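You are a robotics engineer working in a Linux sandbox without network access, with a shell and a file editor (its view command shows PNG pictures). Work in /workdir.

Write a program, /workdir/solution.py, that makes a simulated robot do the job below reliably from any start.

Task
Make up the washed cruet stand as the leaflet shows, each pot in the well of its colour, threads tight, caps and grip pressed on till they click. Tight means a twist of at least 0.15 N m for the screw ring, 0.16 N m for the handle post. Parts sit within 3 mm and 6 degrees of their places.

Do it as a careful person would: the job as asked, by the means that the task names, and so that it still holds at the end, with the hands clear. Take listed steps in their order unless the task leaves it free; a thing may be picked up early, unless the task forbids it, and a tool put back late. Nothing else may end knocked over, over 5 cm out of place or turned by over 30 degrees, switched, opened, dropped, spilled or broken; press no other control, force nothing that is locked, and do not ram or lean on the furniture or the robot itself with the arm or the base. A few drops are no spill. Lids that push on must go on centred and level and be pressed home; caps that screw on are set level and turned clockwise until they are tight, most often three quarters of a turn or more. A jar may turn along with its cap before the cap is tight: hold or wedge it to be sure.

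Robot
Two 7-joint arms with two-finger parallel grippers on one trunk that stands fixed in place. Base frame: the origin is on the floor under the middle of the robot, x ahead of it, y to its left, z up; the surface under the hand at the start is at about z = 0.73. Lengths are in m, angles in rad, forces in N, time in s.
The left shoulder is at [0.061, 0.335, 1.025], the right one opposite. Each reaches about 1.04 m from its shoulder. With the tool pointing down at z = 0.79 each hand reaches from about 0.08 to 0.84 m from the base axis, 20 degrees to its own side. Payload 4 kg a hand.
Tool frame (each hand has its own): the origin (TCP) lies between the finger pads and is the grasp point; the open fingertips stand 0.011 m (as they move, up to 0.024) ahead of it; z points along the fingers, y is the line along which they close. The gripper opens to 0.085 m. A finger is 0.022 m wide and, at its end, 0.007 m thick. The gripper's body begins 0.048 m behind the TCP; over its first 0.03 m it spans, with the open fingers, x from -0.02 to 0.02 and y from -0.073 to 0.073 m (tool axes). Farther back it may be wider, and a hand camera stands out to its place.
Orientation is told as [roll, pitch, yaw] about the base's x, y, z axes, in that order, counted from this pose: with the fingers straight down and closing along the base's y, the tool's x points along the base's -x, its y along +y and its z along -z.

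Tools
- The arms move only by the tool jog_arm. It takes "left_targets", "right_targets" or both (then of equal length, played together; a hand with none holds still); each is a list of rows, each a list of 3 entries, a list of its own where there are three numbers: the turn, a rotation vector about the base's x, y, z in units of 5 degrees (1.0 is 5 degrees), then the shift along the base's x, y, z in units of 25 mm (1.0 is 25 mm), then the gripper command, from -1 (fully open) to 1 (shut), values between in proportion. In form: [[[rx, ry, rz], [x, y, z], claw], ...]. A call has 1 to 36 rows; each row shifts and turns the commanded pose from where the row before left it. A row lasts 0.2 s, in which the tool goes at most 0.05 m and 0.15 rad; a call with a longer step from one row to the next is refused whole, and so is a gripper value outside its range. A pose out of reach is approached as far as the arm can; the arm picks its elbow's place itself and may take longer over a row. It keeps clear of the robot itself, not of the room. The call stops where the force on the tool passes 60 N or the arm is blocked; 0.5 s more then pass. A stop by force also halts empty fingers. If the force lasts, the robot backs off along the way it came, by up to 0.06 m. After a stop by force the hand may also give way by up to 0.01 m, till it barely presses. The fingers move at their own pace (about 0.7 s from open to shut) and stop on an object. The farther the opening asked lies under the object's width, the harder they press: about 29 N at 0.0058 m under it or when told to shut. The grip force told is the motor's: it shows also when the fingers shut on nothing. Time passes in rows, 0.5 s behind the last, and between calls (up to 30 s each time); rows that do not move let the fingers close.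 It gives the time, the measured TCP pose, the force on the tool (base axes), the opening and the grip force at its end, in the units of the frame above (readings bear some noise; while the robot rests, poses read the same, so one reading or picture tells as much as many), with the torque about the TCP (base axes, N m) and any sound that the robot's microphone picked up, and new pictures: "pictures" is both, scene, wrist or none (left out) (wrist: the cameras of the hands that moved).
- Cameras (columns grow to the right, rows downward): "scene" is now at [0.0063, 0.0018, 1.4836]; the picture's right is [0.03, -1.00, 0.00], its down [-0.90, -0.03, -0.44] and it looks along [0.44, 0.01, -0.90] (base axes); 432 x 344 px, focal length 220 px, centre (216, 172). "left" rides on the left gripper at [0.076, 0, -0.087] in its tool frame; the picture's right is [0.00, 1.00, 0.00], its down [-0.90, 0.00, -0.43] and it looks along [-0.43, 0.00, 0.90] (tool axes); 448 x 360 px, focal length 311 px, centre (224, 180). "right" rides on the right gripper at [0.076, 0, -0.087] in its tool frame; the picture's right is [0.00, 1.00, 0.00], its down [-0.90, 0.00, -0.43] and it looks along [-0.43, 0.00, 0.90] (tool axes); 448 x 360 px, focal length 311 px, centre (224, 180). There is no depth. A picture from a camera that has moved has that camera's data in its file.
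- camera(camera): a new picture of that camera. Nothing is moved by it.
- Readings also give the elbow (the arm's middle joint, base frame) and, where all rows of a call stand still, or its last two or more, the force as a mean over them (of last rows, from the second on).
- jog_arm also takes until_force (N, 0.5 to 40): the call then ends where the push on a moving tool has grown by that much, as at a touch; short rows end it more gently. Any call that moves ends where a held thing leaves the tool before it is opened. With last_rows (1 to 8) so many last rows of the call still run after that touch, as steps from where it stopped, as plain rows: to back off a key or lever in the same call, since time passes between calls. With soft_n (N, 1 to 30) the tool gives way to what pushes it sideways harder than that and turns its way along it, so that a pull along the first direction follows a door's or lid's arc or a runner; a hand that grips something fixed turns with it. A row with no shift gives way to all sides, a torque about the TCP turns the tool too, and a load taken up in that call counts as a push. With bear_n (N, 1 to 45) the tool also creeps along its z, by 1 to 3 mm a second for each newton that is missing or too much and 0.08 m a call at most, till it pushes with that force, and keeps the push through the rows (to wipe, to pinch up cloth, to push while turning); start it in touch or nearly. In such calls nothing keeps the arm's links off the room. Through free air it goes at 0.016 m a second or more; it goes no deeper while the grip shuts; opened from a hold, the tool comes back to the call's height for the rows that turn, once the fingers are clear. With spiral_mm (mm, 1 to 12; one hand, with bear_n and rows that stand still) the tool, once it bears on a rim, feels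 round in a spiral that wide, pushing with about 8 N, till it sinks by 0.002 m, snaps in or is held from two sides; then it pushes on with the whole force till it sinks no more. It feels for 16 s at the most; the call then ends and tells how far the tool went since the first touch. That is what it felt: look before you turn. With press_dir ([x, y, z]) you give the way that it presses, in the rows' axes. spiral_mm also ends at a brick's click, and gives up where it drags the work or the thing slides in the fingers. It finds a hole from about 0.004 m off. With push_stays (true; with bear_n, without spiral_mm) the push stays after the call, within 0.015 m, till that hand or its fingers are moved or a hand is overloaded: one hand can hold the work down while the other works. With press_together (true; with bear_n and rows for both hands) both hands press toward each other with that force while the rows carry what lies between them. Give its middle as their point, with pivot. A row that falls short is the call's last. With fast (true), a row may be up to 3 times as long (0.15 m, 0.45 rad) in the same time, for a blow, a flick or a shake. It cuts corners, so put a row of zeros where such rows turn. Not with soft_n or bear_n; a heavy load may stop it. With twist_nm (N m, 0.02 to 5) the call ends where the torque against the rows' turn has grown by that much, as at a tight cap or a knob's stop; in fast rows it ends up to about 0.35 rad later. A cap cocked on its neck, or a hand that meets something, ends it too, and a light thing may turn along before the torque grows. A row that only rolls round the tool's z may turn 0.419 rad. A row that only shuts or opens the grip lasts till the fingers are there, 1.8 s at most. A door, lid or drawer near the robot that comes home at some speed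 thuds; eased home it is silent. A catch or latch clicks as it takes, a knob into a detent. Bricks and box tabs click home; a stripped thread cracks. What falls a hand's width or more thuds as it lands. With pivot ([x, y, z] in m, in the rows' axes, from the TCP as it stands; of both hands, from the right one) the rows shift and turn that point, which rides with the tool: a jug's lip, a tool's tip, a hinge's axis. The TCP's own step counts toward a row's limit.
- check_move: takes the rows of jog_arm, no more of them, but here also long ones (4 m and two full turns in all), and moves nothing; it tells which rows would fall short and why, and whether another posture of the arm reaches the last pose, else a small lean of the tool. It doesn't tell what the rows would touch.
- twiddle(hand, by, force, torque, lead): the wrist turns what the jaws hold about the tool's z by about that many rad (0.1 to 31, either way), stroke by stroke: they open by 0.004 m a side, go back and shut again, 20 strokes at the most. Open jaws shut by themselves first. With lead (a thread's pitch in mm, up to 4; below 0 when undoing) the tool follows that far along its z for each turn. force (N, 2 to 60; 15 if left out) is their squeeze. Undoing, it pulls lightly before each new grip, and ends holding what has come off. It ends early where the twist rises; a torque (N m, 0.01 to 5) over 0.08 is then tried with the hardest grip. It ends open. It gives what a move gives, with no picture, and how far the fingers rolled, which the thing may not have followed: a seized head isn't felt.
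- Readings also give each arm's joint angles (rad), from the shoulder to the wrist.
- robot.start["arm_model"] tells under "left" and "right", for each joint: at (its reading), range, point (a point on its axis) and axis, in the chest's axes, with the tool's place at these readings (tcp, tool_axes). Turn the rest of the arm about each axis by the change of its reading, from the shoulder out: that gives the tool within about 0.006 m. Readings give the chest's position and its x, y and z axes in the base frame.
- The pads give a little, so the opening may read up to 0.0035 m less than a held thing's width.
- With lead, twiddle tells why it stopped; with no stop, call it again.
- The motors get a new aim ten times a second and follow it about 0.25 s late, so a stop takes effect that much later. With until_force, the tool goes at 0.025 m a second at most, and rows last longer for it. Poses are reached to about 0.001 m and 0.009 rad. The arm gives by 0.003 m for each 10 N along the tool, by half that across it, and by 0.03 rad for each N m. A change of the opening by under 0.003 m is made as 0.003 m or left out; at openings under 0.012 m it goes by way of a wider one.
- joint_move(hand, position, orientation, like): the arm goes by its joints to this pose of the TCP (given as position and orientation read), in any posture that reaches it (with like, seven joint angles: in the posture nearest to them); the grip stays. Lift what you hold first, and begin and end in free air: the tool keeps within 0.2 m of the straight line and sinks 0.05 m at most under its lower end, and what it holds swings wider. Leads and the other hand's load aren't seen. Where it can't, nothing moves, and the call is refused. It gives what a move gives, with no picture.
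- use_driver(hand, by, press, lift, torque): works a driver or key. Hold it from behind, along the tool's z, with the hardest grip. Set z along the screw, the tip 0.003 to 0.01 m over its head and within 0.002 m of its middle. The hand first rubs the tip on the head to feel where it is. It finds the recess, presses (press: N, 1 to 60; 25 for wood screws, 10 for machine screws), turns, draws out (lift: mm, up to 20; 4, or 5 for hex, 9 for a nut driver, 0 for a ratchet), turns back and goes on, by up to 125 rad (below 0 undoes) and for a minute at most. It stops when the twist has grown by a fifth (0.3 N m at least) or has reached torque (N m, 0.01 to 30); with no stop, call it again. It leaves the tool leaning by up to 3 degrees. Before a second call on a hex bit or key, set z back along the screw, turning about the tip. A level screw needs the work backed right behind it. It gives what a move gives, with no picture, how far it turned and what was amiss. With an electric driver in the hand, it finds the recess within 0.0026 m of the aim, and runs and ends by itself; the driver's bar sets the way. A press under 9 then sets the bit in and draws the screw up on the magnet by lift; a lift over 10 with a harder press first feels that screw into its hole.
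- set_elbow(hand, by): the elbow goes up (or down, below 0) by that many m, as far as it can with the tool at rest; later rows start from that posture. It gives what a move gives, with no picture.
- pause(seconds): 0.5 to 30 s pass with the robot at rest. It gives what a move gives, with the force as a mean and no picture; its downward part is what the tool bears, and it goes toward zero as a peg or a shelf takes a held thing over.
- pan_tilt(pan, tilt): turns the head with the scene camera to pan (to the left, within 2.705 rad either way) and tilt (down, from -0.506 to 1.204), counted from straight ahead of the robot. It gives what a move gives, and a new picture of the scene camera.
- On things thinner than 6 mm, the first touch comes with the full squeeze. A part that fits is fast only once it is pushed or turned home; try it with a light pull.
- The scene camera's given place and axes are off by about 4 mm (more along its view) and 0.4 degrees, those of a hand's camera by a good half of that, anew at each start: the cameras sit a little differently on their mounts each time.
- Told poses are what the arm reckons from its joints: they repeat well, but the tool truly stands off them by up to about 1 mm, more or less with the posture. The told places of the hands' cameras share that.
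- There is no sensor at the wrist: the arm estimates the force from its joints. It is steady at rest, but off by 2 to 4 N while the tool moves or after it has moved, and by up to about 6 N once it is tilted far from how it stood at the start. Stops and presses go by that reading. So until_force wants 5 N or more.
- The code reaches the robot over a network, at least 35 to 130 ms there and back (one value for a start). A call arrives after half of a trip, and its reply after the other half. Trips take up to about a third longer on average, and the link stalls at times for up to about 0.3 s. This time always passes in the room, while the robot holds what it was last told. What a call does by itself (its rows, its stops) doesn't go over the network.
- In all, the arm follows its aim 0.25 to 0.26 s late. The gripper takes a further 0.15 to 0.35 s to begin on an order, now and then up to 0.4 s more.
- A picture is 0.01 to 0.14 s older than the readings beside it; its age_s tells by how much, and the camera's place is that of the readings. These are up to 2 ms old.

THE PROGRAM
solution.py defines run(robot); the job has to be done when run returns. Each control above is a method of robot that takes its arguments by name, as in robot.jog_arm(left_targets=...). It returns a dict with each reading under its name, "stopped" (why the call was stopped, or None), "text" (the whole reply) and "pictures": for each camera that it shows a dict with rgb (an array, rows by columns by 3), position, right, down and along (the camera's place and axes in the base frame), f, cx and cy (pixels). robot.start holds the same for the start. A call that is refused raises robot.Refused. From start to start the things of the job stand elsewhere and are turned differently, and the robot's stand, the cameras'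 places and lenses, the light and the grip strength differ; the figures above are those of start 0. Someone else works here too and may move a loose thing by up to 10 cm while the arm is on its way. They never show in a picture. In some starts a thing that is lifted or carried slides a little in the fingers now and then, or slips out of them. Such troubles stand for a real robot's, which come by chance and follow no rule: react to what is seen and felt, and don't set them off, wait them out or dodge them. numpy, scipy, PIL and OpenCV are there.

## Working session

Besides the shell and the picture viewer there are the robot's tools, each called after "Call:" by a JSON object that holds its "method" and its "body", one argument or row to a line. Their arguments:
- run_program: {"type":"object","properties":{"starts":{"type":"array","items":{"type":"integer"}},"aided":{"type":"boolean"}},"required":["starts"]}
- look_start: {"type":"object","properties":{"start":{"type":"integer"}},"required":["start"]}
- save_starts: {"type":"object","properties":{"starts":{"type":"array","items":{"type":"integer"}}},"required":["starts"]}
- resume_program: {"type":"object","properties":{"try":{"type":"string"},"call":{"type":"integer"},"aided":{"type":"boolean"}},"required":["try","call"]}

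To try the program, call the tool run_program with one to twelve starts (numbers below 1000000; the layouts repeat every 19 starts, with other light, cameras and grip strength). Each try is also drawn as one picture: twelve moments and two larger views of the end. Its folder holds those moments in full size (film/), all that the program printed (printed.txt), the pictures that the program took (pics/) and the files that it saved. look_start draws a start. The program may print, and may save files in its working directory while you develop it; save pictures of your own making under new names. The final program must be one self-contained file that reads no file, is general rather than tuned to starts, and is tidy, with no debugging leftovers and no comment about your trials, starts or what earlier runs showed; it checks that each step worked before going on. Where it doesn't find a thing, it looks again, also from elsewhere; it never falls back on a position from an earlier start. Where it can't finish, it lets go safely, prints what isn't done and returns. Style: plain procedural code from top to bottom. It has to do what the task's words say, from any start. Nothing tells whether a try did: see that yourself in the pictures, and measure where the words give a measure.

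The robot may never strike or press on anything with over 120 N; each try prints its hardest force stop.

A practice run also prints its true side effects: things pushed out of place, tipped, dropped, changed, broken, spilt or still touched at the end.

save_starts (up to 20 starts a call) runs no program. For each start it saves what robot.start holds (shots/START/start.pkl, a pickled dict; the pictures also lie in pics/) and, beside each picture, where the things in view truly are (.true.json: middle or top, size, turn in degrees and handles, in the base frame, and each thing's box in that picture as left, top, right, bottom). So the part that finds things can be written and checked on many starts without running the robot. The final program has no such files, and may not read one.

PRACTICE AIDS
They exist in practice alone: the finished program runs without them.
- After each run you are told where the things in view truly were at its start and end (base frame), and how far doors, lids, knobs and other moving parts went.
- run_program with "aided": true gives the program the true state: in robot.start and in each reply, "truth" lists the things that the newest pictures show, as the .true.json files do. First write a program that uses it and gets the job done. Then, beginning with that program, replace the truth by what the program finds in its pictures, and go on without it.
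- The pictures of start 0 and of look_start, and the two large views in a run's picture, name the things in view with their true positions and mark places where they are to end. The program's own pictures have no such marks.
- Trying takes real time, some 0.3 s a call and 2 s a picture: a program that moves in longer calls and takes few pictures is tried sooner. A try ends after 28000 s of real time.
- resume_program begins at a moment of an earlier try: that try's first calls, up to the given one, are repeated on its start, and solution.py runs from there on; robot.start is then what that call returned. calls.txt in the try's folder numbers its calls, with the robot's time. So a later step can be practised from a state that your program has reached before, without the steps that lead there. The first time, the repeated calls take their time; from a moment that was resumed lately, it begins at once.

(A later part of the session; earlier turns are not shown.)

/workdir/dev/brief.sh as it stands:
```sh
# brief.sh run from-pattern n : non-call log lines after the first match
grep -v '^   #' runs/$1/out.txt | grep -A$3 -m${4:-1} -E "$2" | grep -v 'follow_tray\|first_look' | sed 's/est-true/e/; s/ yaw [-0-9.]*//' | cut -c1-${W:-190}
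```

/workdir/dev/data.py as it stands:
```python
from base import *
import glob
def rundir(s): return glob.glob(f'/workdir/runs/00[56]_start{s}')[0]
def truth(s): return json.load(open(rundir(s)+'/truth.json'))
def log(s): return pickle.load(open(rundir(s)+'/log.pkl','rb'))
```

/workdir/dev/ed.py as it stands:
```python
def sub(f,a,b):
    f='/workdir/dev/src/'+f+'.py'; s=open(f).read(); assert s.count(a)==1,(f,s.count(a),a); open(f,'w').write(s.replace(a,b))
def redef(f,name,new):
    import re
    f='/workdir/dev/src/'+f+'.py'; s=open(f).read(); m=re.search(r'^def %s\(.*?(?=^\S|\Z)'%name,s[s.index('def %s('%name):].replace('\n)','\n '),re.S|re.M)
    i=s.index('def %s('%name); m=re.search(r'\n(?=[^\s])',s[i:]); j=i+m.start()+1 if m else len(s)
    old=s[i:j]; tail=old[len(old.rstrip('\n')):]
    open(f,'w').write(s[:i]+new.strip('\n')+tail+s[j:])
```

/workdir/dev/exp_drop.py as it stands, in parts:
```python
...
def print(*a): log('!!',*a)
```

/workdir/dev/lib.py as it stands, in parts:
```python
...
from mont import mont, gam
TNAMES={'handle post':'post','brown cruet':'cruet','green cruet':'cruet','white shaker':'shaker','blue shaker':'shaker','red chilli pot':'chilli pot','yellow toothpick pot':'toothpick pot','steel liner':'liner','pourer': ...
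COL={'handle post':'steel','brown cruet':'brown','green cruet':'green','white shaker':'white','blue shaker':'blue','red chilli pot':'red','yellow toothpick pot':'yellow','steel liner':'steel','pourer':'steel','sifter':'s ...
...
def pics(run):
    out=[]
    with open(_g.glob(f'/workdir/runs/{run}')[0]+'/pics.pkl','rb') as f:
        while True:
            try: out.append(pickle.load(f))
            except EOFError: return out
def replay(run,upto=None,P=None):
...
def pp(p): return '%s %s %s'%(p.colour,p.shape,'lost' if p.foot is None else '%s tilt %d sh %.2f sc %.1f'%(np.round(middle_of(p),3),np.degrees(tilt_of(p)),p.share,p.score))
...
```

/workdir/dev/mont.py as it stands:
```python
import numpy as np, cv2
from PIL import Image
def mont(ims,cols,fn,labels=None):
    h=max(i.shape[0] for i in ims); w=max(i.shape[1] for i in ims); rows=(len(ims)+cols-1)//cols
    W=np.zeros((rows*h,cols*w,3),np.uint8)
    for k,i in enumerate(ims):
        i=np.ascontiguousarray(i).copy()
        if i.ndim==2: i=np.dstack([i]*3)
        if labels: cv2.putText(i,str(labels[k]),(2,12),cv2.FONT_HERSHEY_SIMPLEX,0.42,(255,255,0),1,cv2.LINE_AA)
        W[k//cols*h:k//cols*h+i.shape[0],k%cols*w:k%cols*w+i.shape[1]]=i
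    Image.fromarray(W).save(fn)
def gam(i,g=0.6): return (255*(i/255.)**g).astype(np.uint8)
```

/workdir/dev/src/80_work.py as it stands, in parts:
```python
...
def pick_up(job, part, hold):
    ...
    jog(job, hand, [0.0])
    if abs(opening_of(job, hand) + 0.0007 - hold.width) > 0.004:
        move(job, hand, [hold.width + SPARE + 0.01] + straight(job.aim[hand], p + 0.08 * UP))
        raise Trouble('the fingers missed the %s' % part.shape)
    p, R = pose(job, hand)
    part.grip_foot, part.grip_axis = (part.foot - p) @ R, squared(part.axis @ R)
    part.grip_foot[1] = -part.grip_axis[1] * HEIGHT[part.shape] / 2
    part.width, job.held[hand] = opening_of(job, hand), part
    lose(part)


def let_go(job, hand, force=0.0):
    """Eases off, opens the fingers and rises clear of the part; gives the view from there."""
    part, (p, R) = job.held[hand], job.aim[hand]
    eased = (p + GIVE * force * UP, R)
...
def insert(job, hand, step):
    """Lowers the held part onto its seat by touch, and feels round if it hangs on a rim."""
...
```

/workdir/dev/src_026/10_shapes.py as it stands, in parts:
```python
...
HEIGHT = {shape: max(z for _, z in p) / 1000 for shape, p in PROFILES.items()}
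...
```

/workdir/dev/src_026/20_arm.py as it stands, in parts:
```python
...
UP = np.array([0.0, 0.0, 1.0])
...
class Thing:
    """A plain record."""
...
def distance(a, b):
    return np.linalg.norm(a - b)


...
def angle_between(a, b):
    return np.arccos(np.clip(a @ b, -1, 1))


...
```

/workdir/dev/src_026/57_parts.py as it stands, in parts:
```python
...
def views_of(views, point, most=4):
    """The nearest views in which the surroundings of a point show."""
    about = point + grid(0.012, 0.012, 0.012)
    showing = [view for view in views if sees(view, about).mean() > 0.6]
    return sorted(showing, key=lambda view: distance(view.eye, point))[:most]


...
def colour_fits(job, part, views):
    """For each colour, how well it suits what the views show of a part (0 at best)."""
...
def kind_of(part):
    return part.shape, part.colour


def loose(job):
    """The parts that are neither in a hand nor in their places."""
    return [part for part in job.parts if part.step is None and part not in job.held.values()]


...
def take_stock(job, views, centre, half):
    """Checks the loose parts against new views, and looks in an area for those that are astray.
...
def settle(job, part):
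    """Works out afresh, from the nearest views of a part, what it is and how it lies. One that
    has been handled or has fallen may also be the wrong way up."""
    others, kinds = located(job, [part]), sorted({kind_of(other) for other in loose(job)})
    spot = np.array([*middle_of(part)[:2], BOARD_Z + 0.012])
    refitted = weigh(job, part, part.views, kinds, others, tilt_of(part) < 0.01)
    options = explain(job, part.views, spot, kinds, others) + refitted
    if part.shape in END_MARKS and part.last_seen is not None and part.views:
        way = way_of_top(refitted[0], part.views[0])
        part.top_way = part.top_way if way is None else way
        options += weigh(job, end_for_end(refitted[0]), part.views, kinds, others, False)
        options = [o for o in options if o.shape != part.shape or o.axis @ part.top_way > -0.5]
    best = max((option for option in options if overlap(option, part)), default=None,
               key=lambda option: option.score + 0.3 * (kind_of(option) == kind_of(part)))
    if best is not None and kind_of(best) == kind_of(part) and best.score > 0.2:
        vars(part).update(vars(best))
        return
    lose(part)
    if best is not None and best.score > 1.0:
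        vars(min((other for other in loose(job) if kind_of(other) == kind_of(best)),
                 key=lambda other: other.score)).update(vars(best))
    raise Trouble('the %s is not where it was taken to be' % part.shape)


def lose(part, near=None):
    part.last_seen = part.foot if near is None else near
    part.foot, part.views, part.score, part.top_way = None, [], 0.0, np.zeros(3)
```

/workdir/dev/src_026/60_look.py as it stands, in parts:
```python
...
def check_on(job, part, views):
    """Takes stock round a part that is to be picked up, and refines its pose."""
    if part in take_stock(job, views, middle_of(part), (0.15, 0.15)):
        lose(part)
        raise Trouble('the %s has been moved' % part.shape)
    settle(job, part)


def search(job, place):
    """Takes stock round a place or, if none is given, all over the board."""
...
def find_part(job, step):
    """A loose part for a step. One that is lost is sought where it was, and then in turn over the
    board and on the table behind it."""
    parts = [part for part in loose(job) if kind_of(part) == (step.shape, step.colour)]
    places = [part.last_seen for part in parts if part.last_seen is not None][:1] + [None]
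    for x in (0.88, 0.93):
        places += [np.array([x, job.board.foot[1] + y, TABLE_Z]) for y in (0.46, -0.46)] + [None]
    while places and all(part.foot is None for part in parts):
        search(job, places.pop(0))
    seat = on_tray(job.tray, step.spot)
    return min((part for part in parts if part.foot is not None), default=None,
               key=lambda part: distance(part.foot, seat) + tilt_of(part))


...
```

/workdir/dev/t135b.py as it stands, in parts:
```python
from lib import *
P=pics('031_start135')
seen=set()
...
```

```bash
cd /workdir; cat > /tmp/e1.py <<'E'
import sys; sys.path.insert(0,'/workdir/dev')
from ed import *
sub('57_parts','''    lose(part)
    if best is not None and best.score > 1.0:
        vars(min((other for other in loose(job) if kind_of(other) == kind_of(best)),
                 key=lambda other: other.score)).update(vars(best))
    raise Trouble''','''    lose(part)
    if best is not None and best.score > 1.0:
        rival = min((other for other in loose(job) if kind_of(other) == kind_of(best)),
                    key=lambda other: other.score)
        lose(rival, best.foot if rival.foot is None else rival.foot)
    raise Trouble''')
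sub('57_parts','''    """Works out afresh, from the nearest views of a part, what it is and how it lies. One that
    has been handled or has fallen may also be the wrong way up."""''','''    """Works out afresh, from the nearest views of a part, what it is and how it lies. One that
    has been handled or has fallen may also be the wrong way up. If it looks more like another
    part, both have to be found again."""''')
sub('60_look','''    while places and all(part.foot is None for part in parts):
        search(job, places.pop(0))
''','''    while places and all(part.foot is None for part in parts):
        search(job, places.pop(job.dice.integers(len(places)) if job.whim > 1 else 0))
''')
E
python3 /tmp/e1.py; grep -n "whim" dev/src/*; cat dev/src/70_plan.py
```

```text
dev/src/60_look.py:106:        search(job, places.pop(job.dice.integers(len(places)) if job.whim > 1 else 0))
dev/src/70_plan.py:17:    cost += 300 * max(0.0, 0.012 - spare) + job.whim * job.dice.random()
dev/src/70_plan.py:150:    for holds, most in ((direct, 6 + job.whim), (relays, 3)):
dev/src/80_work.py:336:        job.whim = 0.5 * max(0, attempt - 4)
dev/src/80_work.py:372:                claw={}, held={}, mounts={}, whim=0.0, dice=np.random.default_rng(0),


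# ---------------------------------------------------------------------------------------------
# Choosing how to take hold of a part and where to put it. A hold has a hand, a pose and a cost.
# ---------------------------------------------------------------------------------------------

SPARE = 0.014  # how much wider than a part the fingers open to pass it


def hold_cost(job, hand, p, R, width, but):
    """How awkward and how cramped a hand is at a pose; inf where it cannot be."""
    arm = job.arms[hand]
    cost = max(strain(arm, p, R), strain(arm, p + 0.035 * UP, R))
    if cost == np.inf or ground_gap(job, hand_at(p, R, width)).min() < 0.0015:
        return np.inf
    spare = room(job, hand_at(p, R, width + SPARE), but)
    cost += 300 * max(0.0, 0.012 - spare) + job.whim * job.dice.random()
    return np.inf if spare < 0.002 else cost


def holds_about(job, hand, centre, p, R, width, but=()):
    """A tool pose, given about a point, turned all round that point: the best holds first."""
    holds = [Thing(hand=hand, yaw=yaw, p=centre + turn_z(yaw) @ p, R=turn_z(yaw) @ R, width=width)
             for yaw in np.arange(36) * np.pi / 18]
    for hold in holds:
        hold.cost = (hold_cost(job, hand, hold.p, hold.R, width, but)
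                     + 0.15 * np.linalg.norm(turn_vector(hold.R @ job.aim[hand][1].T)))
    return sorted(holds, key=lambda hold: hold.cost)


def from_above(job, hand, lean, shape, foot, but):
    """The best hold on a standing part."""
    (tips, width), R = GRASP[shape], tool_axes(0.0, lean)
    p = (tips + 0.011 * np.sin(lean) + 0.005) * UP + (0.005 - tip_reach(width)) * R[:, 2]
    return holds_about(job, hand, foot, p, R, width, but)[0]


def resting(part, polar):
    """A held part as it would rest at an angle from upright on the origin, and the tool's pose."""
    x, y, z = part.grip_axis
    if abs(y) > 0.7:
        R, azimuth = tool_axes(0.0), np.copysign(np.pi / 2, y)
    else:
        held_at = np.arctan2(-x, -z)
        R, azimuth = tool_axes(0.0, np.copysign(polar, held_at) - held_at), np.pi * (held_at < 0)
    lying = laid(part.shape, np.zeros(3), polar, azimuth)
    return lying, lying.foot - R @ part.grip_foot, R


def setting_down(part, polar):
    """As resting, with the tool high enough for the fingertips to clear the ground."""
    lying, p, R = resting(part, polar)
    return lying, p + max(0.0, 0.002 - hand_at(p, R, part.width)[:, 2].min()) * UP, R


def rights_itself(shape, polar):
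    """Whether a shape that is let go at an angle from upright surely settles on its foot."""
    base = max(r for r, z in PROFILES[shape] if z == 0) / 1000
    return polar == 0 or polar < np.arctan2(base, balance_point(shape)) - 0.35


def lean_cost(R):
    return 1.5 * angle_between(R[:, 2], -UP) ** 2 + 3 * abs(R[2, 1])


@lru_cache(maxsize=None)
def slanted_grips(shape):
    """Ways in which the fingers fit round a shape, each with an angle from upright at which it
    could then be put down. The pads reach past its axis by a depth, and may be off to a side."""
    profile, balance, grips = np.array(PROFILES[shape]) / 1000, balance_point(shape), []
    bands = [(2 * a[0], a[1], b[1]) for a, b in zip(profile, profile[1:])
             if a[0] == b[0] and b[1] > a[1]]
    polars = [polar for polar in (0.25, 0.5, 0.7) if rights_itself(shape, polar)]
    leans = np.radians(np.arange(-170, 171, 10))
    pads = [*product((0.012, 0.007, 0.003), (0, -0.007, 0.007)), (0.001, -0.009), (0.001, 0.009)]
    for (width, lo, hi), lean, (depth, aside) in product(bands, leans, pads):
        inset, R = min(0.008, (hi - lo) / 2), tool_axes(0.0, lean)
        at = np.clip(balance + 0.005, lo + inset, hi - inset)
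        p = at * UP + R @ [aside, 0, depth - tip_reach(width)]
        held = Thing(shape=shape, foot=np.zeros(3), axis=UP, grip_foot=-p @ R, grip_axis=R[2])
        if min(part_gap(held, hand_at(p, R, width + w)).min() for w in (0.004, SPARE)) < 0.0012:
            continue
        cost = np.interp(depth, [0.001, 0.003, 0.012], [3.0, 0.55, 0.0]) + 100 * abs(aside)
        cost += 20 * abs(at - balance) + (hi - lo < 0.005)
        for polar in polars + rests(shape)[:-1]:
            _, down, axes = resting(held, polar)
            if axes[2, 2] < -0.45 and hand_at(down, axes, width)[:, 2].min() > 0.003:
                grips.append(Thing(p=p, R=R, width=width, polar=polar,
                                   cost=cost + 2 * polar + (polar > 0) + lean_cost(axes)))
    return grips


def end_holds(job, part):
    """Holds on a lying part by its two ends, in which the tool may lean far out after it."""
    width, holds = HEIGHT[part.shape], []
    polar = min(rests(part.shape), key=lambda polar: abs(polar - np.pi / 2))
    if width + SPARE < FULL_OPEN and max(abs(part.axis[2]), abs(np.cos(polar))) < 0.15:
        for side, lean in product((0.5, -0.5), np.linspace(-1.1, 1.1, 23)):
            R = tool_axes(np.arctan2(part.axis[1], part.axis[0]) + side * np.pi, lean)
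            p = middle_of(part) + (0.006 - tip_reach(width)) * R[:, 2]
            p[2] += max(0.0, 0.003 - ground_gap(job, hand_at(p, R, width)).min())
            holds.append(Thing(p=p, R=R, width=width, polar=polar, cost=12 + lean_cost(R)))
    return holds


def any_hold(job, part):
    """The best hold on a part, however it lies, for putting it down nearer to upright."""
    tilt, holds = tilt_of(part), end_holds(job, part)
    frame = turn_z(np.arctan2(part.axis[1], part.axis[0])) @ turn_y(tilt)
    for axes in [frame @ turn_z(spin) for spin in np.arange(24) * np.pi / 12]:
        for grip in slanted_grips(part.shape):
            R, cost = axes @ grip.R, grip.cost
            if R[2, 2] < -0.45 and abs(R[2, 1]) < 0.3:
                if not rights_itself(part.shape, grip.polar):
                    cost += 7 if grip.polar > tilt - 0.3 else 3
                holds.append(copy_of(grip, p=part.foot + axes @ grip.p, R=R,
                                     cost=cost + lean_cost(R)))
    best = Thing(cost=np.inf)
    for hold, hand in product(sorted(holds, key=lambda hold: hold.cost), HANDS):
        if hold.cost < best.cost:
            cost = hold.cost + hold_cost(job, hand, hold.p, hold.R, hold.width, [part])
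            best = copy_of(hold, hand=hand, cost=cost) if cost < best.cost else best
    return best


def below(job, step):
    """The parts that are already on a step's spot."""
    return [part for part in seated(job) if part.step.spot == step.spot]


def seating_costs(job, step):
    """What it costs each hand to seat a part, and the lean of the tool that a far seat needs."""
    seat, under = on_tray(job.tray, step.spot, step.height), below(job, step)
    for lean in (0.0, 0.15, 0.3):
        costs = {hand: from_above(job, hand, lean, step.shape, seat, under).cost for hand in HANDS}
        if min(costs.values()) < np.inf:
            return costs, lean
    raise Trouble('neither hand has room at the seat of the %s' % step.shape)


def choose_hold(job, part, step):
    """A hold that takes a part straight to its seat (its polar is None), or else one that takes
    it to a better place first."""
    (seating, lean), direct, relays = seating_costs(job, step), [], []
    for hand in HANDS if tilt_of(part) < LEVEL else ():
        hold = from_above(job, hand, lean, part.shape, part.foot, [part])
        cost = hold.cost + seating[hand] - min(seating.values()) + 0.4 * is_parked(job, hand)
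        direct.append(copy_of(hold, cost=cost, polar=None))
        relays.append(copy_of(from_above(job, hand, 0.0, part.shape, part.foot, [part]), polar=0.0))
    for holds, most in ((direct, 6 + job.whim), (relays, 3)):
        if any(hold.cost < most for hold in holds):
            return min(holds, key=lambda hold: hold.cost)
    hold = any_hold(job, part)
    if hold.cost == np.inf:
        raise Trouble('neither hand has room to take the %s' % part.shape)
    return hold


def ease(arm, p, choices):
    """The least strain at a point and a little over it, with the best of some tool axes."""
    return min(max(strain(arm, p + rise * UP, R) for rise in (0.0, 0.055)) for R in choices)


def ease_of_taking(arm, p, azimuth=0.0, lean=0.0):
    return ease(arm, p, [tool_axes(azimuth, lean), tool_axes(azimuth + np.pi, -lean)])


def free_place(job, hand, polar, step):
    """The best hold for putting the held part down on a free piece of the board, where a hand
    can take it on from."""
    part, (seating, _) = job.held[hand], seating_costs(job, step)
    lying, p, R = setting_down(part, polar)
    spots = job.board.foot + (BOARD_Z - TABLE_Z) * UP + grid(0.125, 0.40, 0.025)
    spare = np.min([slab_gap(job.tray, TRAY_HALF, 1, spots)]
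                   + [part_gap(other, spots + 0.02 * UP) for other in located(job)], axis=0)
    spare -= np.abs(skin(lying)[:, :2]).max()
    spots, spare = spots[spare > 0.015], spare[spare > 0.015]
    all_round = [turn_z(yaw) @ R for yaw in np.arange(8) * np.pi / 4]
    costs = [50 * max(0.0, 0.055 - gap) + distance(spot[:2], job.aim[hand][0][:2])
             + ease(job.arms[hand], spot, all_round)
             + min(seating[taker] + ease_of_taking(job.arms[taker], spot) for taker in HANDS)
             for spot, gap in zip(spots + p[2] * UP, spare)]
    best = Thing(cost=np.inf)
    for k in np.argsort(costs)[:90:3]:
        if costs[k] < best.cost or best.cost == np.inf:
            for hold in holds_about(job, hand, spots[k], p, R, part.width):
                hold.cost += min(costs[k], 50)
                if not rights_itself(part.shape, polar):
                    x, y, _ = turn_z(hold.yaw) @ lying.axis
                    retaking = spots[k] + 0.03 * UP, np.arctan2(y, x), polar / 2
                    hold.cost += min(20, *(ease_of_taking(a, *retaking) for a in job.arms.values()))
                best = copy_of(hold, spot=spots[k]) if hold.cost < best.cost else best
    if best.cost == np.inf:
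        raise Trouble('there is no free place for the %s' % part.shape)
    return best
```

```bash
cd /workdir; for r in $(grep -l "is not where it was taken" runs/0{20,21,24,25}_*/out.txt); do echo == $r; grep -v '^   #' $r | grep -v follow_tray | grep -B1 -A2 "is not where it was taken" | sed 's/est-true/e/; s/ yaw [-0-9.]*//' | cut -c1-150 | head -12; done
```

```text
== runs/020_start42/out.txt
 take_stock: gone [] changed ['green cruet [523.8 426.8 737.8] sh 0.43 sc 2.0 tilt 0.0/1.0 e [-7.2 4.8 -1.2] by [19.3 -52.7 0.1]'] 1.6s
!! trouble: the cruet is not where it was taken to be
 take_stock: gone ['sifter'] changed ['green cruet [544.5 393.1 738.3] sh 0.63 sc 4.6 tilt 0.0/0.0 e [0.5 0.1 0.3] by False'] 3.1s
 choose_hold: green cruet [544.5 393.1 738.3] sh 0.63 sc 4.6 tilt 0.0/0.0 e [0.5 0.1 0.3] left cost 0.0 polar None tool 0 
== runs/021_start57/out.txt
 take_stock: gone [] changed ['blue shaker [350.4 -378.4 737.8] sh 0.48 sc 2.1 tilt 0.0/0.0 e [0.4 -1.4 -0.2] by [18.0 -21.9 0.6]'] 1.1s
!! trouble: the shaker is not where it was taken to be
 take_stock: gone ['sifter'] changed ['blue shaker [350.1 -377.8 737.6] sh 0.70 sc 5.3 tilt 0.0/0.0 e [0.1 -0.8 -0.4] by False'] 3.4s
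 choose_hold: blue shaker [350.1 -377.8 737.6] sh 0.70 sc 5.3 tilt 0.0/0.0 e [0.1 -0.8 -0.4] right cost 0.1 polar None tool 0 
--
STEP steel sifter white
!! trouble: the sifter is not where it was taken to be
 take_stock: gone [] changed ['steel sifter [627.9 -412.9 732.7] sh 0.47 sc 0.9 tilt 38.9/42.0 e [0.6 -0.6 -3.4] by False'] 2.8s
 settle: steel sifter [627.2 -413.7 735.9] sh 0.54 sc 1.7 tilt 40.2/42.0 e [0.0 -1.6 -0.4] 
== runs/024_start85/out.txt
 take_stock: gone [] changed ['blue shaker [468.3 -123.5 737.7] sh 0.58 sc 2.6 tilt 0.0/0.0 e [0.3 -1.5 -0.3] by [18.6 9.1 0.1]'] 0.8s
!! trouble: the shaker is not where it was taken to be
 take_stock: gone [] changed ['blue shaker [545.9 -120.1 737.9] sh 0.46 sc 1.0 tilt 0.0/0.0 e [-1.1 -2.1 -0.1] by False'] 4.1s
 choose_hold: blue shaker [545.9 -120.1 737.9] sh 0.46 sc 1.0 tilt 0.0/0.0 e [-1.1 -2.1 -0.1] right cost 0.0 polar None tool 0 
!! trouble: the shaker is not where it was taken to be
 take_stock: gone [] changed ['blue shaker [466.3 -122.6 738.1] sh 0.70 sc 5.0 tilt 0.0/0.0 e [-1.7 -0.6 0.1] by False'] 2.2s
 choose_hold: blue shaker [466.3 -122.6 738.1] sh 0.70 sc 5.0 tilt 0.0/0.0 e [-1.7 -0.6 0.1] right cost 0.0 polar None tool 0 
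== runs/025_start105/out.txt
 fit_in_hand: True [0.62, 0.61, 0.59, 0.23, 0.2] sifter grip [5.5 -0.3 22.1] ax -119.8 tilt 89.9/92.0 e [-0.2 -0.2 -0.3] 
!! trouble: the sifter is not where it was taken to be
 take_stock: gone [] changed ['steel sifter [594.6 287.9 748.5] sh 0.46 sc 1.2 tilt 60.3/90.0 e [0.8 2.8 -1.8] by False'] 1.3s
 settle: steel sifter [594.5 287.7 748.8] sh 0.47 sc 1.2 tilt 61.5/90.0 e [0.7 2.7 -1.6] 
== runs/025_start108/out.txt
 settle: steel sifter [281.4 -125.1 737.7] sh 0.37 sc 0.5 tilt 0.0/180.0 e [0.4 -1.1 0.2] 
!! trouble: the sifter is not where it was taken to be
 take_stock: gone [] changed ['steel sifter [280.8 -123.7 754.4] sh 0.63 sc 2.5 tilt 174.9/180.0 e [0.4 0.1 1.9] by False'] 0.9s
 settle: steel sifter [280.6 -123.5 753.8] sh 0.63 sc 2.5 tilt 173.7/180.0 e [0.3 0.1 1.4] 
== runs/025_start95/out.txt
 take_stock: gone [] changed ['blue shaker [537.2 -751.9 751.2] sh 0.36 sc 0.6 tilt 87.1/90.0 e [-96.9 -397.5 2.9] by [-12.0 -47.4 21.2]'] 1.8s
!! trouble: the shaker is not where it was taken to be
 take_stock: gone ['chilli pot'] changed ['blue shaker [461.8 -942.3 730.1] sh 0.61 sc 1.8 tilt 0.0/90.0 e [-205.2 -589.3 13.1] by False'] 5.5s
 choose_hold: blue shaker [461.8 -942.3 730.1] sh 0.61 sc 1.8 tilt 0.0/90.0 e [-205.2 -589.3 13.1] right cost 0.2 polar 0.0 tool 10 
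--
 take_stock: gone [] changed ['blue shaker [573.8 -751.1 747.7] sh 0.41 sc 1.1 tilt 86.1/90.0 e [-60.3 -397.2 -0.0] by [-28.5 -106.1 17.7]', 'red chil
!! trouble: the shaker is not where it was taken to be
 take_stock: gone ['chilli pot'] changed ['blue shaker [549.2 -924.0 735.4] sh 0.68 sc 1.7 tilt 22.7/90.0 e [-125.4 -560.7 15.9] by False'] 5.2s
 take_stock: gone ['chilli pot'] changed ['blue shaker [436.3 -1007.3 755.1] sh 0.71 sc 2.0 tilt 97.8/90.0 e [-262.1 -663.7 0.7] by [-112.9 -83.4 19.7
```

```bash
cd /workdir; cat > dev/t_col.py <<'E'
from lib import *
import glob,os
rows=[]
for run in sorted(glob.glob('/workdir/runs/027_*')+glob.glob('/workdir/runs/024_*')+glob.glob('/workdir/runs/031_*')):
    run=os.path.basename(run); P=pics(run)
    for i,e in enumerate(P):
        if e['cam']=='scene' or not e['truth'] or i<16 or i>75: continue
        T=[t for t in e['truth'] if t['name'] in('blue shaker','white shaker','green cruet','brown cruet') and t['tilt']<3 and t['centre'][2]<(.775 if 'shaker' in t['name'] else .787)]
        if not T: continue
        job,_,view=replay(run,i,P); v=None
        for t in T:
            shape=TNAMES[t['name']]; c=np.array(t['centre'])
            if any(d['held'] and d['shape']==shape for d in e['state']['parts']): continue
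            v=v or view(i)
            if not views_of([v],c): continue
            part=Thing(shape=shape,foot=c-HEIGHT[shape]/2*UP,axis=UP)
            f=colour_fits(job,part,[v]); col=COL[t['name']]; twin={'blue':'white','white':'blue','green':'brown','brown':'green'}[col]
            rows.append((col,np.degrees(angle_between(v.eye-c,UP)),distance(v.eye,c),f[col]-f[twin],f[col]))
pickle.dump(rows,open('/tmp/col.pkl','wb'))
for col in('blue','white','green','brown'):
    R=np.array([r[1:] for r in rows if r[0]==col])
    for lo,hi in((0,8),(8,12),(12,16),(16,20),(20,25),(25,35),(35,90)):
        m=R[(R[:,0]>=lo)&(R[:,0]<hi)]
        if len(m): print(col,lo,hi,'n',len(m),'wrong',(m[:,2]<0).sum(),'min %.2f med %.2f'%(m[:,2].min(),np.median(m[:,2])))
E
time python3 dev/t_col.py
```

```text
blue 35 90 n 166 wrong 9 min -1.82 med 1.64
white 35 90 n 186 wrong 3 min -1.08 med 1.92
green 35 90 n 78 wrong 0 min 1.13 med 2.41
brown 35 90 n 99 wrong 0 min 0.25 med 1.92
real	0m20.836s
user	0m19.283s
sys	0m2.537s
```

```bash
cd /workdir; sed -i 's/angle_between(v.eye-c,UP)/angle_between(unit(v.eye-c),UP)/' dev/t_col.py; sed -i 's/or i<16 or i>75/or i<2 or i>75/' dev/t_col.py; time python3 dev/t_col.py
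```

```text
blue 0 8 n 2 wrong 2 min -1.58 med -1.48
blue 8 12 n 3 wrong 0 min 0.99 med 1.55
blue 12 16 n 18 wrong 1 min -1.82 med 1.13
blue 16 20 n 18 wrong 4 min -0.82 med 0.94
blue 20 25 n 33 wrong 0 min 0.53 med 2.02
blue 25 35 n 57 wrong 1 min -0.30 med 1.68
blue 35 90 n 122 wrong 4 min -1.31 med 1.61
white 0 8 n 12 wrong 0 min 1.06 med 1.90
white 8 12 n 16 wrong 0 min 1.40 med 1.92
white 12 16 n 33 wrong 0 min 1.02 med 1.88
white 16 20 n 26 wrong 0 min 1.32 med 1.93
white 20 25 n 37 wrong 0 min 0.23 med 1.77
white 25 35 n 55 wrong 0 min 0.94 med 1.98
white 35 90 n 103 wrong 3 min -1.08 med 1.98
green 0 8 n 3 wrong 0 min 1.11 med 1.13
green 8 12 n 3 wrong 0 min 2.42 med 2.51
green 12 16 n 12 wrong 0 min 1.95 med 2.40
green 16 20 n 42 wrong 0 min 1.55 med 2.37
green 20 25 n 34 wrong 0 min 1.72 med 2.38
green 25 35 n 17 wrong 0 min 2.28 med 2.46
green 35 90 n 25 wrong 1 min -0.13 med 2.10
brown 0 8 n 5 wrong 0 min 0.46 med 1.30
brown 8 12 n 1 wrong 0 min 1.92 med 1.92
brown 12 16 n 9 wrong 0 min 1.12 med 1.71
brown 16 20 n 34 wrong 0 min 0.98 med 1.91
brown 20 25 n 31 wrong 0 min 0.25 med 1.76
brown 25 35 n 37 wrong 0 min 1.30 med 2.19
brown 35 90 n 76 wrong 0 min 0.29 med 2.11
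real	0m31.201s
user	0m30.794s
sys	0m2.262s
```

```bash
cd /workdir; cat > dev/t135.py <<'E'
from lib import *
P=pics('031_start135')
idx={e['n']:i for i,e in enumerate(P)}
job,_,view=replay('031_start135',idx[147],P)
v=view(idx[147]); v0=view(idx[144])
part=[p for p in job.parts if kind_of(p)==('shaker','blue')][0]
white=[p for p in job.parts if kind_of(p)==('shaker','white')][0]
part.views=[v0]
try: check_on(job,part,[v])
except Trouble as e: print(e)
print(pp(part),part.last_seen,'|',pp(white),white.last_seen)
take_stock(job,[view(idx[149]),view(idx[150])],part.last_seen,(.2,.24))
print(pp(part),'|',pp(white))
check_on(job,part,[v]); print(pp(part),'|',pp(white))
E
python3 dev/t135.py
python3 - <<'E'
import sys; sys.path.insert(0,'/workdir/dev')
from ed import *
sub('60_look','''    board and on the table behind it."""''','''    board and on the table behind it; after many attempts, in an order that is left to chance."""''')
E
grep -n -A3 "def find_part" dev/src/60_look.py
```

```text
the shaker is not where it was taken to be
blue shaker lost [0.37475393 0.1899291  0.738     ] | white shaker lost [ 0.48998772 -0.46004848  0.75812678]
blue shaker [0.374 0.183 0.771] tilt 0 sh 0.66 sc 4.8 | white shaker lost
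blue shaker [0.374 0.183 0.771] tilt 0 sh 0.61 sc 4.0 | white shaker lost
98:def find_part(job, step):
99-    """A loose part for a step. One that is lost is sought where it was, and then in turn over the
100-    board and on the table behind it; after many attempts, in an order that is left to chance."""
101-    parts = [part for part in loose(job) if kind_of(part) == (step.shape, step.colour)]
```

```bash
cd /workdir; cat dev/src/10_shapes.py dev/src/20_arm.py dev/src/30_clear.py
```

```text
"""Makes up the cruet stand as its leaflet shows, finding every part with the cameras."""
from functools import lru_cache
from itertools import product

import cv2
import numpy as np
from scipy.spatial.transform import Rotation

# ---------------------------------------------------------------------------------------------
# The kit. Every part is round: it is given by its profile, (radius, height) in mm.
# ---------------------------------------------------------------------------------------------

PROFILES = {
    'post': [(0, 0), (14.5, 0), (14.5, 18), (7.5, 18), (7.5, 135), (4, 135), (4, 147), (0, 147)],
    'cruet': [(0, 0), (23.5, 0), (24, 2), (24, 54), (23.3, 59), (21.6, 64), (18.8, 68.5),
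              (13, 74), (13, 90), (9, 90), (9, 60), (0, 60)],
    'shaker': [(0, 0), (19.5, 0), (20, 2), (20, 45.5), (19, 48.5), (16, 51), (16, 66), (12.1, 66),
               (12.1, 3), (0, 3)],
    'chilli pot': [(0, 0), (25.8, 0), (25.8, 44), (23, 44), (23, 3), (0, 3)],
    'toothpick pot': [(0, 0), (16.5, 0), (17, 1.5), (17, 49.2), (16.5, 50), (14.4, 50), (14.4, 60),
                      (11.6, 60), (11.6, 3), (0, 3)],
    'liner': [(0, 0), (21.6, 0), (21.6, 52), (19, 52), (19, 3), (0, 3)],
    'pourer': [(0, 0), (8.3, 0), (8.3, 9), (13, 9), (13, 16.2), (12.5, 17), (4.5, 17), (2.9, 31.3),
               (0, 31.3)],
    'sifter': [(0, 0), (12, 0), (12, 7), (15.5, 7), (15.5, 15), (0, 15)],
    'ring': [(11.2, 17), (17, 17), (17, 0), (20.5, 0), (20.5, 19.2), (11.2, 19.2), (11.2, 17)],
    'dust cap': [(0, 35), (14, 35), (14, 0), (17, 0), (17, 35.8), (15.5, 38), (0, 38)],
    'grip': [(0, 0), (10.7, 0), (10.7, 12), (17, 18.5), (17, 31), (11, 37), (0, 37)],
    'lid': [(0, 0), (18, 0), (18, 7.5), (24, 7.5), (24, 9.5), (22, 12.2), (6, 12.2), (6, 16.5),
            (8, 21), (8, 27), (6.5, 28), (0, 28)],
    'cap': [(0, 12), (15.5, 12), (15.5, 0), (18.6, 0), (18.6, 12.9), (16.6, 15), (0, 15)],
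}
WELLS = {'brown': 24, 'green': 24, 'white': 20, 'blue': 20, 'yellow': 17, 'red': 26}
PROFILES.update({spot: [(r + 4.4, 16), (r + 4.4, 30), (r + 2.6, 30), (r + 0.8, 26.5), (r + 0.8, 18),
                        (0, 18)] for spot, r in WELLS.items()},
                stud=[(3, 16), (3, 34), (0, 34)])
HEIGHT = {shape: max(z for _, z in p) / 1000 for shape, p in PROFILES.items()}
RADIUS = {shape: max(r for r, _ in p) / 1000 for shape, p in PROFILES.items()}

# How a standing part is held: the fingertips' height over its foot, and its width there (m).
GRASP = {
    'post': (0.105, 0.015), 'cruet': (0.044, 0.048), 'shaker': (0.032, 0.040),
    'chilli pot': (0.026, 0.052), 'toothpick pot': (0.032, 0.034), 'liner': (0.0425, 0.044),
    'pourer': (0.010, 0.026), 'sifter': (0.008, 0.031), 'ring': (0.005, 0.041),
    'dust cap': (0.016, 0.034), 'grip': (0.015, 0.034), 'lid': (0.016, 0.016),
    'cap': (0.004, 0.0365),
}

# Parts that look much alike from both ends: the radius of a circle that shows at one end alone
# (m), and which end that is (1 for the top, -1 for the foot).
END_MARKS = {
    'liner': (0.019, 1), 'chilli pot': (0.023, 1), 'toothpick pot': (0.0116, 1),
    'shaker': (0.0121, 1), 'dust cap': (0.014, -1), 'cap': (0.0155, -1), 'sifter': (0.012, -1),
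    'ring': (0.017, -1),
}

# The tray in its own frame (m): x along it, y toward the row of the stud, z up from its foot.
TRAY_HALF = np.array([0.145, 0.080])
TRAY_TOP, WELL_RIM, STUD_TOP = 0.016, 0.030, 0.034
SPOTS = {'stud': (0.0, 0.040), 'brown': (-0.085, 0.040), 'green': (0.085, 0.040),
         'white': (-0.108, -0.040), 'blue': (-0.038, -0.040), 'yellow': (0.030, -0.040),
         'red': (0.104, -0.040)}

TABLE_Z, BOARD_Z = 0.730, 0.738
BOARD_HALF = np.array([0.175, 0.460])
TABLE_HALF, TABLE_MIDDLE = np.array([0.435, 0.710]), np.array([0.245, 0, 0])  # from the board's
# The leaflet's face, from the middle of its lower edge: half its width, how far it leans back.
LEAFLET_HALF, LEAFLET_LEAN, LEAFLET_HEIGHT = 0.210, 0.145, 0.265

# Colours against the board's: mean and spread of log red/green, blue/green and brightness.
COLOURS = {
    'red': ((0.95, 0.13, -0.90), (0.30, 0.15, 0.50)),
    'yellow': ((0.11, -0.72, -0.50), (0.08, 0.22, 0.40)),
    'green': ((-0.40, -0.12, -0.75), (0.09, 0.12, 0.40)),
    'blue': ((-0.35, 0.64, -0.95), (0.10, 0.13, 0.35)),
    'brown': ((0.22, -0.02, -1.10), (0.09, 0.11, 0.35)),
    'black': ((-0.08, 0.18, -1.20), (0.08, 0.13, 0.35)),
    'white': ((-0.08, 0.16, -0.20), (0.08, 0.12, 0.30)),
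    'steel': ((-0.09, 0.17, -0.35), (0.09, 0.15, 0.50)),
}

# The leaflet's steps in their order: shape, colour, spot on the tray, and the height of the
# part's foot over the board once it is home.
STEPS = [
    ('post', 'steel', 'stud', 0.018),
    ('cruet', 'green', 'green', 0.018), ('cruet', 'brown', 'brown', 0.018),
    ('shaker', 'blue', 'blue', 0.018), ('shaker', 'white', 'white', 0.018),
    ('chilli pot', 'red', 'red', 0.018), ('toothpick pot', 'yellow', 'yellow', 0.018),
    ('liner', 'steel', 'red', 0.023),
    ('pourer', 'steel', 'green', 0.098), ('pourer', 'steel', 'brown', 0.098),
    ('sifter', 'steel', 'blue', 0.077), ('sifter', 'steel', 'white', 0.077),
    ('ring', 'black', 'blue', 0.075), ('ring', 'black', 'white', 0.075),
    ('dust cap', 'red', 'green', 0.098), ('dust cap', 'red', 'brown', 0.098),
    ('grip', 'brown', 'stud', 0.153), ('lid', 'red', 'red', 0.068),
    ('cap', 'yellow', 'yellow', 0.068),
]


# ---------------------------------------------------------------------------------------------
# Geometry and the arms' kinematics
# ---------------------------------------------------------------------------------------------

HANDS = ('left', 'right')
UP = np.array([0.0, 0.0, 1.0])
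TOOL_DOWN = np.diag([-1.0, 1.0, -1.0])
LENS = np.array([0.076, 0.0, -0.087])
LENS_ALONG = np.array([-0.4308, 0.0, 0.9024])
FULL_OPEN = 0.085
GIVE = 0.0006  # how much deeper than the tool its aim lies, for each newton that it presses with


class Trouble(Exception):
    """A step did not go as it should."""


class Thing:
    """A plain record."""

    def __init__(self, **fields):
        vars(self).update(fields)


def copy_of(thing, **changes):
    return Thing(**{**vars(thing), **changes})


def distance(a, b):
    return np.linalg.norm(a - b)


def unit(v):
    return v / (np.linalg.norm(v, axis=-1, keepdims=True) + 1e-12)


def wrap(angle):
    return (angle + np.pi) % (2 * np.pi) - np.pi


def angle_between(a, b):
    return np.arccos(np.clip(a @ b, -1, 1))


def turn_z(angle):
    c, s = np.cos(angle), np.sin(angle)
    return np.array([[c, -s, 0], [s, c, 0], [0, 0, 1]])


def turn_y(angle):
    c, s = np.cos(angle), np.sin(angle)
    return np.array([[c, 0, s], [0, 1, 0], [-s, 0, c]])


def turn(vector):
    return Rotation.from_rotvec(vector).as_matrix()


def turn_vector(R):
    return Rotation.from_matrix(R).as_rotvec()


def turn_onto(a, b):
    """The least turn that takes direction a to direction b."""
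    return turn(unit(np.cross(a, b)) * angle_between(a, b))


def tool_axes(yaw, lean=0.0):
    """Axes of a tool that points down; a lean above 0 raises its camera."""
    return turn_z(yaw) @ turn_y(lean) @ TOOL_DOWN


def read_arm(model, chest):
    """Shoulder, link lengths and joint senses, from the arm's model turned to its zero posture."""
    R, t, points, axes = np.eye(3), np.zeros(3), [], []
    for axis, point, at in zip(model['axis'], model['point'], model['at']):
        axes.append(R @ unit(np.array(axis)))
        points.append(R @ point + t)
        Q = turn(-at * axes[-1])
        R, t = Q @ R, Q @ (t - points[-1]) + points[-1]
    heights = [points[1][2], points[3][2], points[5][2], (R @ model['tcp'] + t)[2]]
    return Thing(shoulder=points[1] + chest, links=np.diff(heights),
                 senses=np.sign(np.sum(axes, axis=1)), limits=np.array(model['range'])[:, 1])


def posture(arm, p, R, swivel=0.0):
    """Joint angles for a tool pose with the elbow up (or swung aside), or None."""
    upper, fore, hand = arm.links
    wrist = p - hand * R[:, 2] - arm.shoulder
    cos_elbow = (wrist @ wrist - upper ** 2 - fore ** 2) / (2 * upper * fore)
    if abs(cos_elbow) > 0.999:
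        return None
    elbow = np.arccos(cos_elbow)
    line = unit(wrist)
    above = unit(UP - line * line[2])
    rise = np.arctan2(fore * np.sin(elbow), upper + fore * cos_elbow)
    e = line * np.cos(rise) + np.sin(rise) * (above * np.cos(swivel)
                                              + np.cross(line, above) * np.sin(swivel))
    q1, q2 = np.arctan2(e[1], e[0]), np.arccos(np.clip(e[2], -1, 1))
    if e[:2] @ wrist[:2] < 0:
        q1, q2 = wrap(q1 + np.pi), -q2
    A = turn_z(q1) @ turn_y(q2)
    f = A.T @ (wrist - upper * e)
    q3 = np.arctan2(f[1], f[0])
    M = (A @ turn_z(q3) @ turn_y(elbow)).T @ R @ turn_z(np.pi)
    q5, q6 = np.arctan2(M[1, 2], M[0, 2]), np.arccos(np.clip(M[2, 2], -1, 1))
    q7 = np.arctan2(M[2, 1], -M[2, 0])
    if abs(q5) > np.pi / 2:
        q5, q6, q7 = wrap(q5 + np.pi), -q6, wrap(q7 + np.pi)
    return np.array([q1, q2, q3, elbow, q5, q6, q7]) * arm.senses


def strain(arm, p, R):
    """How awkward a pose is for an arm: 0 is at ease, inf is out of its reach."""
    q, wrist = posture(arm, p, R), p - arm.links[2] * R[:, 2]
    if q is None or distance(wrist[:2], arm.shoulder[:2] * [1, -1]) < 0.2:
        return np.inf
    spare = arm.limits - np.abs(q)
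    if spare[3] < 0.03 or q[3] < 0.3 or min(spare[1], spare[5]) < 0.1 or spare[6] < 0.3:
        return np.inf
    margins = np.array([spare[3], q[3], spare[5], abs(q[5]), spare[6]]) / [0.45, 0.7, 0.3, 0.5, 1.0]
    return np.maximum(0, 1 - margins) @ [2, 1, 1, 2, 1] + 0.5 * abs(q[4])


def bearing(arm, p):
    """The direction from an arm's shoulder to a point, seen from above."""
    return np.arctan2(p[1] - arm.shoulder[1], p[0] - arm.shoulder[0])


def within_reach(arm, p, R):
    """The point itself, or the nearest one on its level that the arm can stretch to."""
    wrist = p - arm.links[2] * R[:, 2] - arm.shoulder
    most = np.sqrt(max(0.0, (0.99 * arm.links[:2].sum()) ** 2 - wrist[2] ** 2))
    return p - np.r_[unit(wrist[:2]) * max(0.0, np.hypot(*wrist[:2]) - most), 0]


# ---------------------------------------------------------------------------------------------
# Room for the hand
# ---------------------------------------------------------------------------------------------

def tip_reach(opening):
    """How far the fingertips stand ahead of the TCP."""
    return np.sqrt(0.0572 ** 2 - (opening / 2 - 0.0062) ** 2) - 0.0334


@lru_cache(maxsize=None)
def hand_points(opening_mm):
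    """Points on the skin of the fingers, the gripper, the camera and the wrist (tool frame)."""
    half, tip = opening_mm / 2, 1000 * tip_reach(opening_mm / 1000)
    edge = np.array([(half, tip, 11), (half + 7, tip, 11), (half + 14, tip - 8, 11),
                     (half + 15, tip - 36, 11), (half + 28, tip - 41, 17),
                     (half + 33, tip - 50, 19), (63 + half / 4, -68 - half / 2, 19),
                     (38, -100, 20)])
    points = []
    for a, b in zip(edge, edge[1:]):
        for y, z, x in np.linspace(a, b, int(np.hypot(*(b - a)[:2]) / 8) + 2)[:-1]:
            points += [(sx * x, sy * y, z) for sx in (-1, -0.5, 0, 0.5, 1) for sy in (-1, 1)]
    points += [(x, y, z) for x in (-20, 0, 20) for y in range(-36, 37, 12) for z in (-46, -68, -90)]
    points += [(x, 0, -44) for x in range(-20, 21, 5)]
    points += [(r * np.cos(a), r * np.sin(a), z) for a in np.arange(16) * np.pi / 8
               for r, z in ((38, -102), (38, -125), (39, -150), (41, -180), (45, -215),
                            (48, -250), (50, -290), (50, -330))]
    points += [(x, y, z) for y in (-20, -7, 7, 20)
               for x, z in ((65, -95), (77, -89), (88, -85), (93, -96), (98, -107), (76, -116),
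                            (52, -110), (-55, -87), (-55, -107), (-55, -127))]
    return np.array(points) / 1000


@lru_cache(maxsize=None)
def drums(shape):
    """A part's bulk as a stack of (radius, bottom, top)."""
    p = np.array(PROFILES[shape]) / 1000
    return [(max(a[0], b[0]), a[1], b[1]) for a, b in zip(p, p[1:]) if b[1] > a[1]]


def gap(outward):
    """Distance to a convex body, from how far a point lies outside each pair of its faces."""
    outward = np.array(outward)
    return np.linalg.norm(np.maximum(outward, 0), axis=0) + np.minimum(outward.max(axis=0), 0)


def part_gap(part, points):
    d = points - part.foot
    along = d @ part.axis
    across = np.linalg.norm(d - along[:, None] * part.axis, axis=1)
    return np.min([gap([across - r, np.maximum(lo - along, along - hi)])
                   for r, lo, hi in drums(part.shape)], axis=0)


def slab_gap(slab, half, top, points):
    """Distance to a block that stands on the table, given its place and yaw."""
    local = np.abs((points - slab.foot) @ turn_z(slab.yaw))[:, :2] - half
    return gap([local[:, 0], local[:, 1], points[:, 2] - top])


def leaflet_gap(leaflet, points):
    """The leaflet leans back from its lower edge; the space behind it is kept free."""
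    local = (points - leaflet.foot) @ turn_z(leaflet.yaw)
    before = local @ unit(np.array([-LEAFLET_HEIGHT, 0, LEAFLET_LEAN]))
    return gap([before, np.abs(local[:, 1]) - LEAFLET_HALF, local[:, 2] - LEAFLET_HEIGHT])


def ground_gap(job, points):
    return np.minimum(points[:, 2] - TABLE_Z, slab_gap(job.board, BOARD_HALF, BOARD_Z, points))


def on_tray(tray, spot, height=0.0):
    return tray.foot + turn_z(tray.yaw) @ np.array([*SPOTS[spot], height])


def wells_of(tray):
    return [Thing(shape=spot, foot=on_tray(tray, spot), axis=UP) for spot in SPOTS]


def located(job, but=()):
    """The parts whose places on the table or the tray are known."""
    return [part for part in job.parts if part.foot is not None and part not in but]


def room(job, points, but=()):
    """The least distance from the points to the tray, the leaflet and the parts."""
    least = min(slab_gap(job.tray, TRAY_HALF, BOARD_Z + TRAY_TOP, points).min(),
                leaflet_gap(job.leaflet, points).min() - 0.012)
    for part in located(job, but) + wells_of(job.tray):
        near = points[((points - part.foot) ** 2).sum(axis=1) < (HEIGHT[part.shape] + 0.06) ** 2]
        if len(near):
            least = min(least, part_gap(part, near).min())
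    return least


def hand_at(p, R, opening):
    return p + hand_points(int(round(opening * 1000))) @ R.T


def part_points(shape, foot, axis):
    """Points on a part's skin."""
    ring = np.array([(np.cos(a), np.sin(a), 0) for a in np.arange(12) * np.pi / 6])
    local = [r * ring + z * UP for r, lo, hi in drums(shape)
             for z in np.linspace(lo, hi, int((hi - lo) / 0.015) + 2)]
    return foot + np.vstack(local) @ turn_onto(UP, unit(axis + [1e-6, 0, 0])).T


def skin(part):
    return part_points(part.shape, part.foot, part.axis)
```

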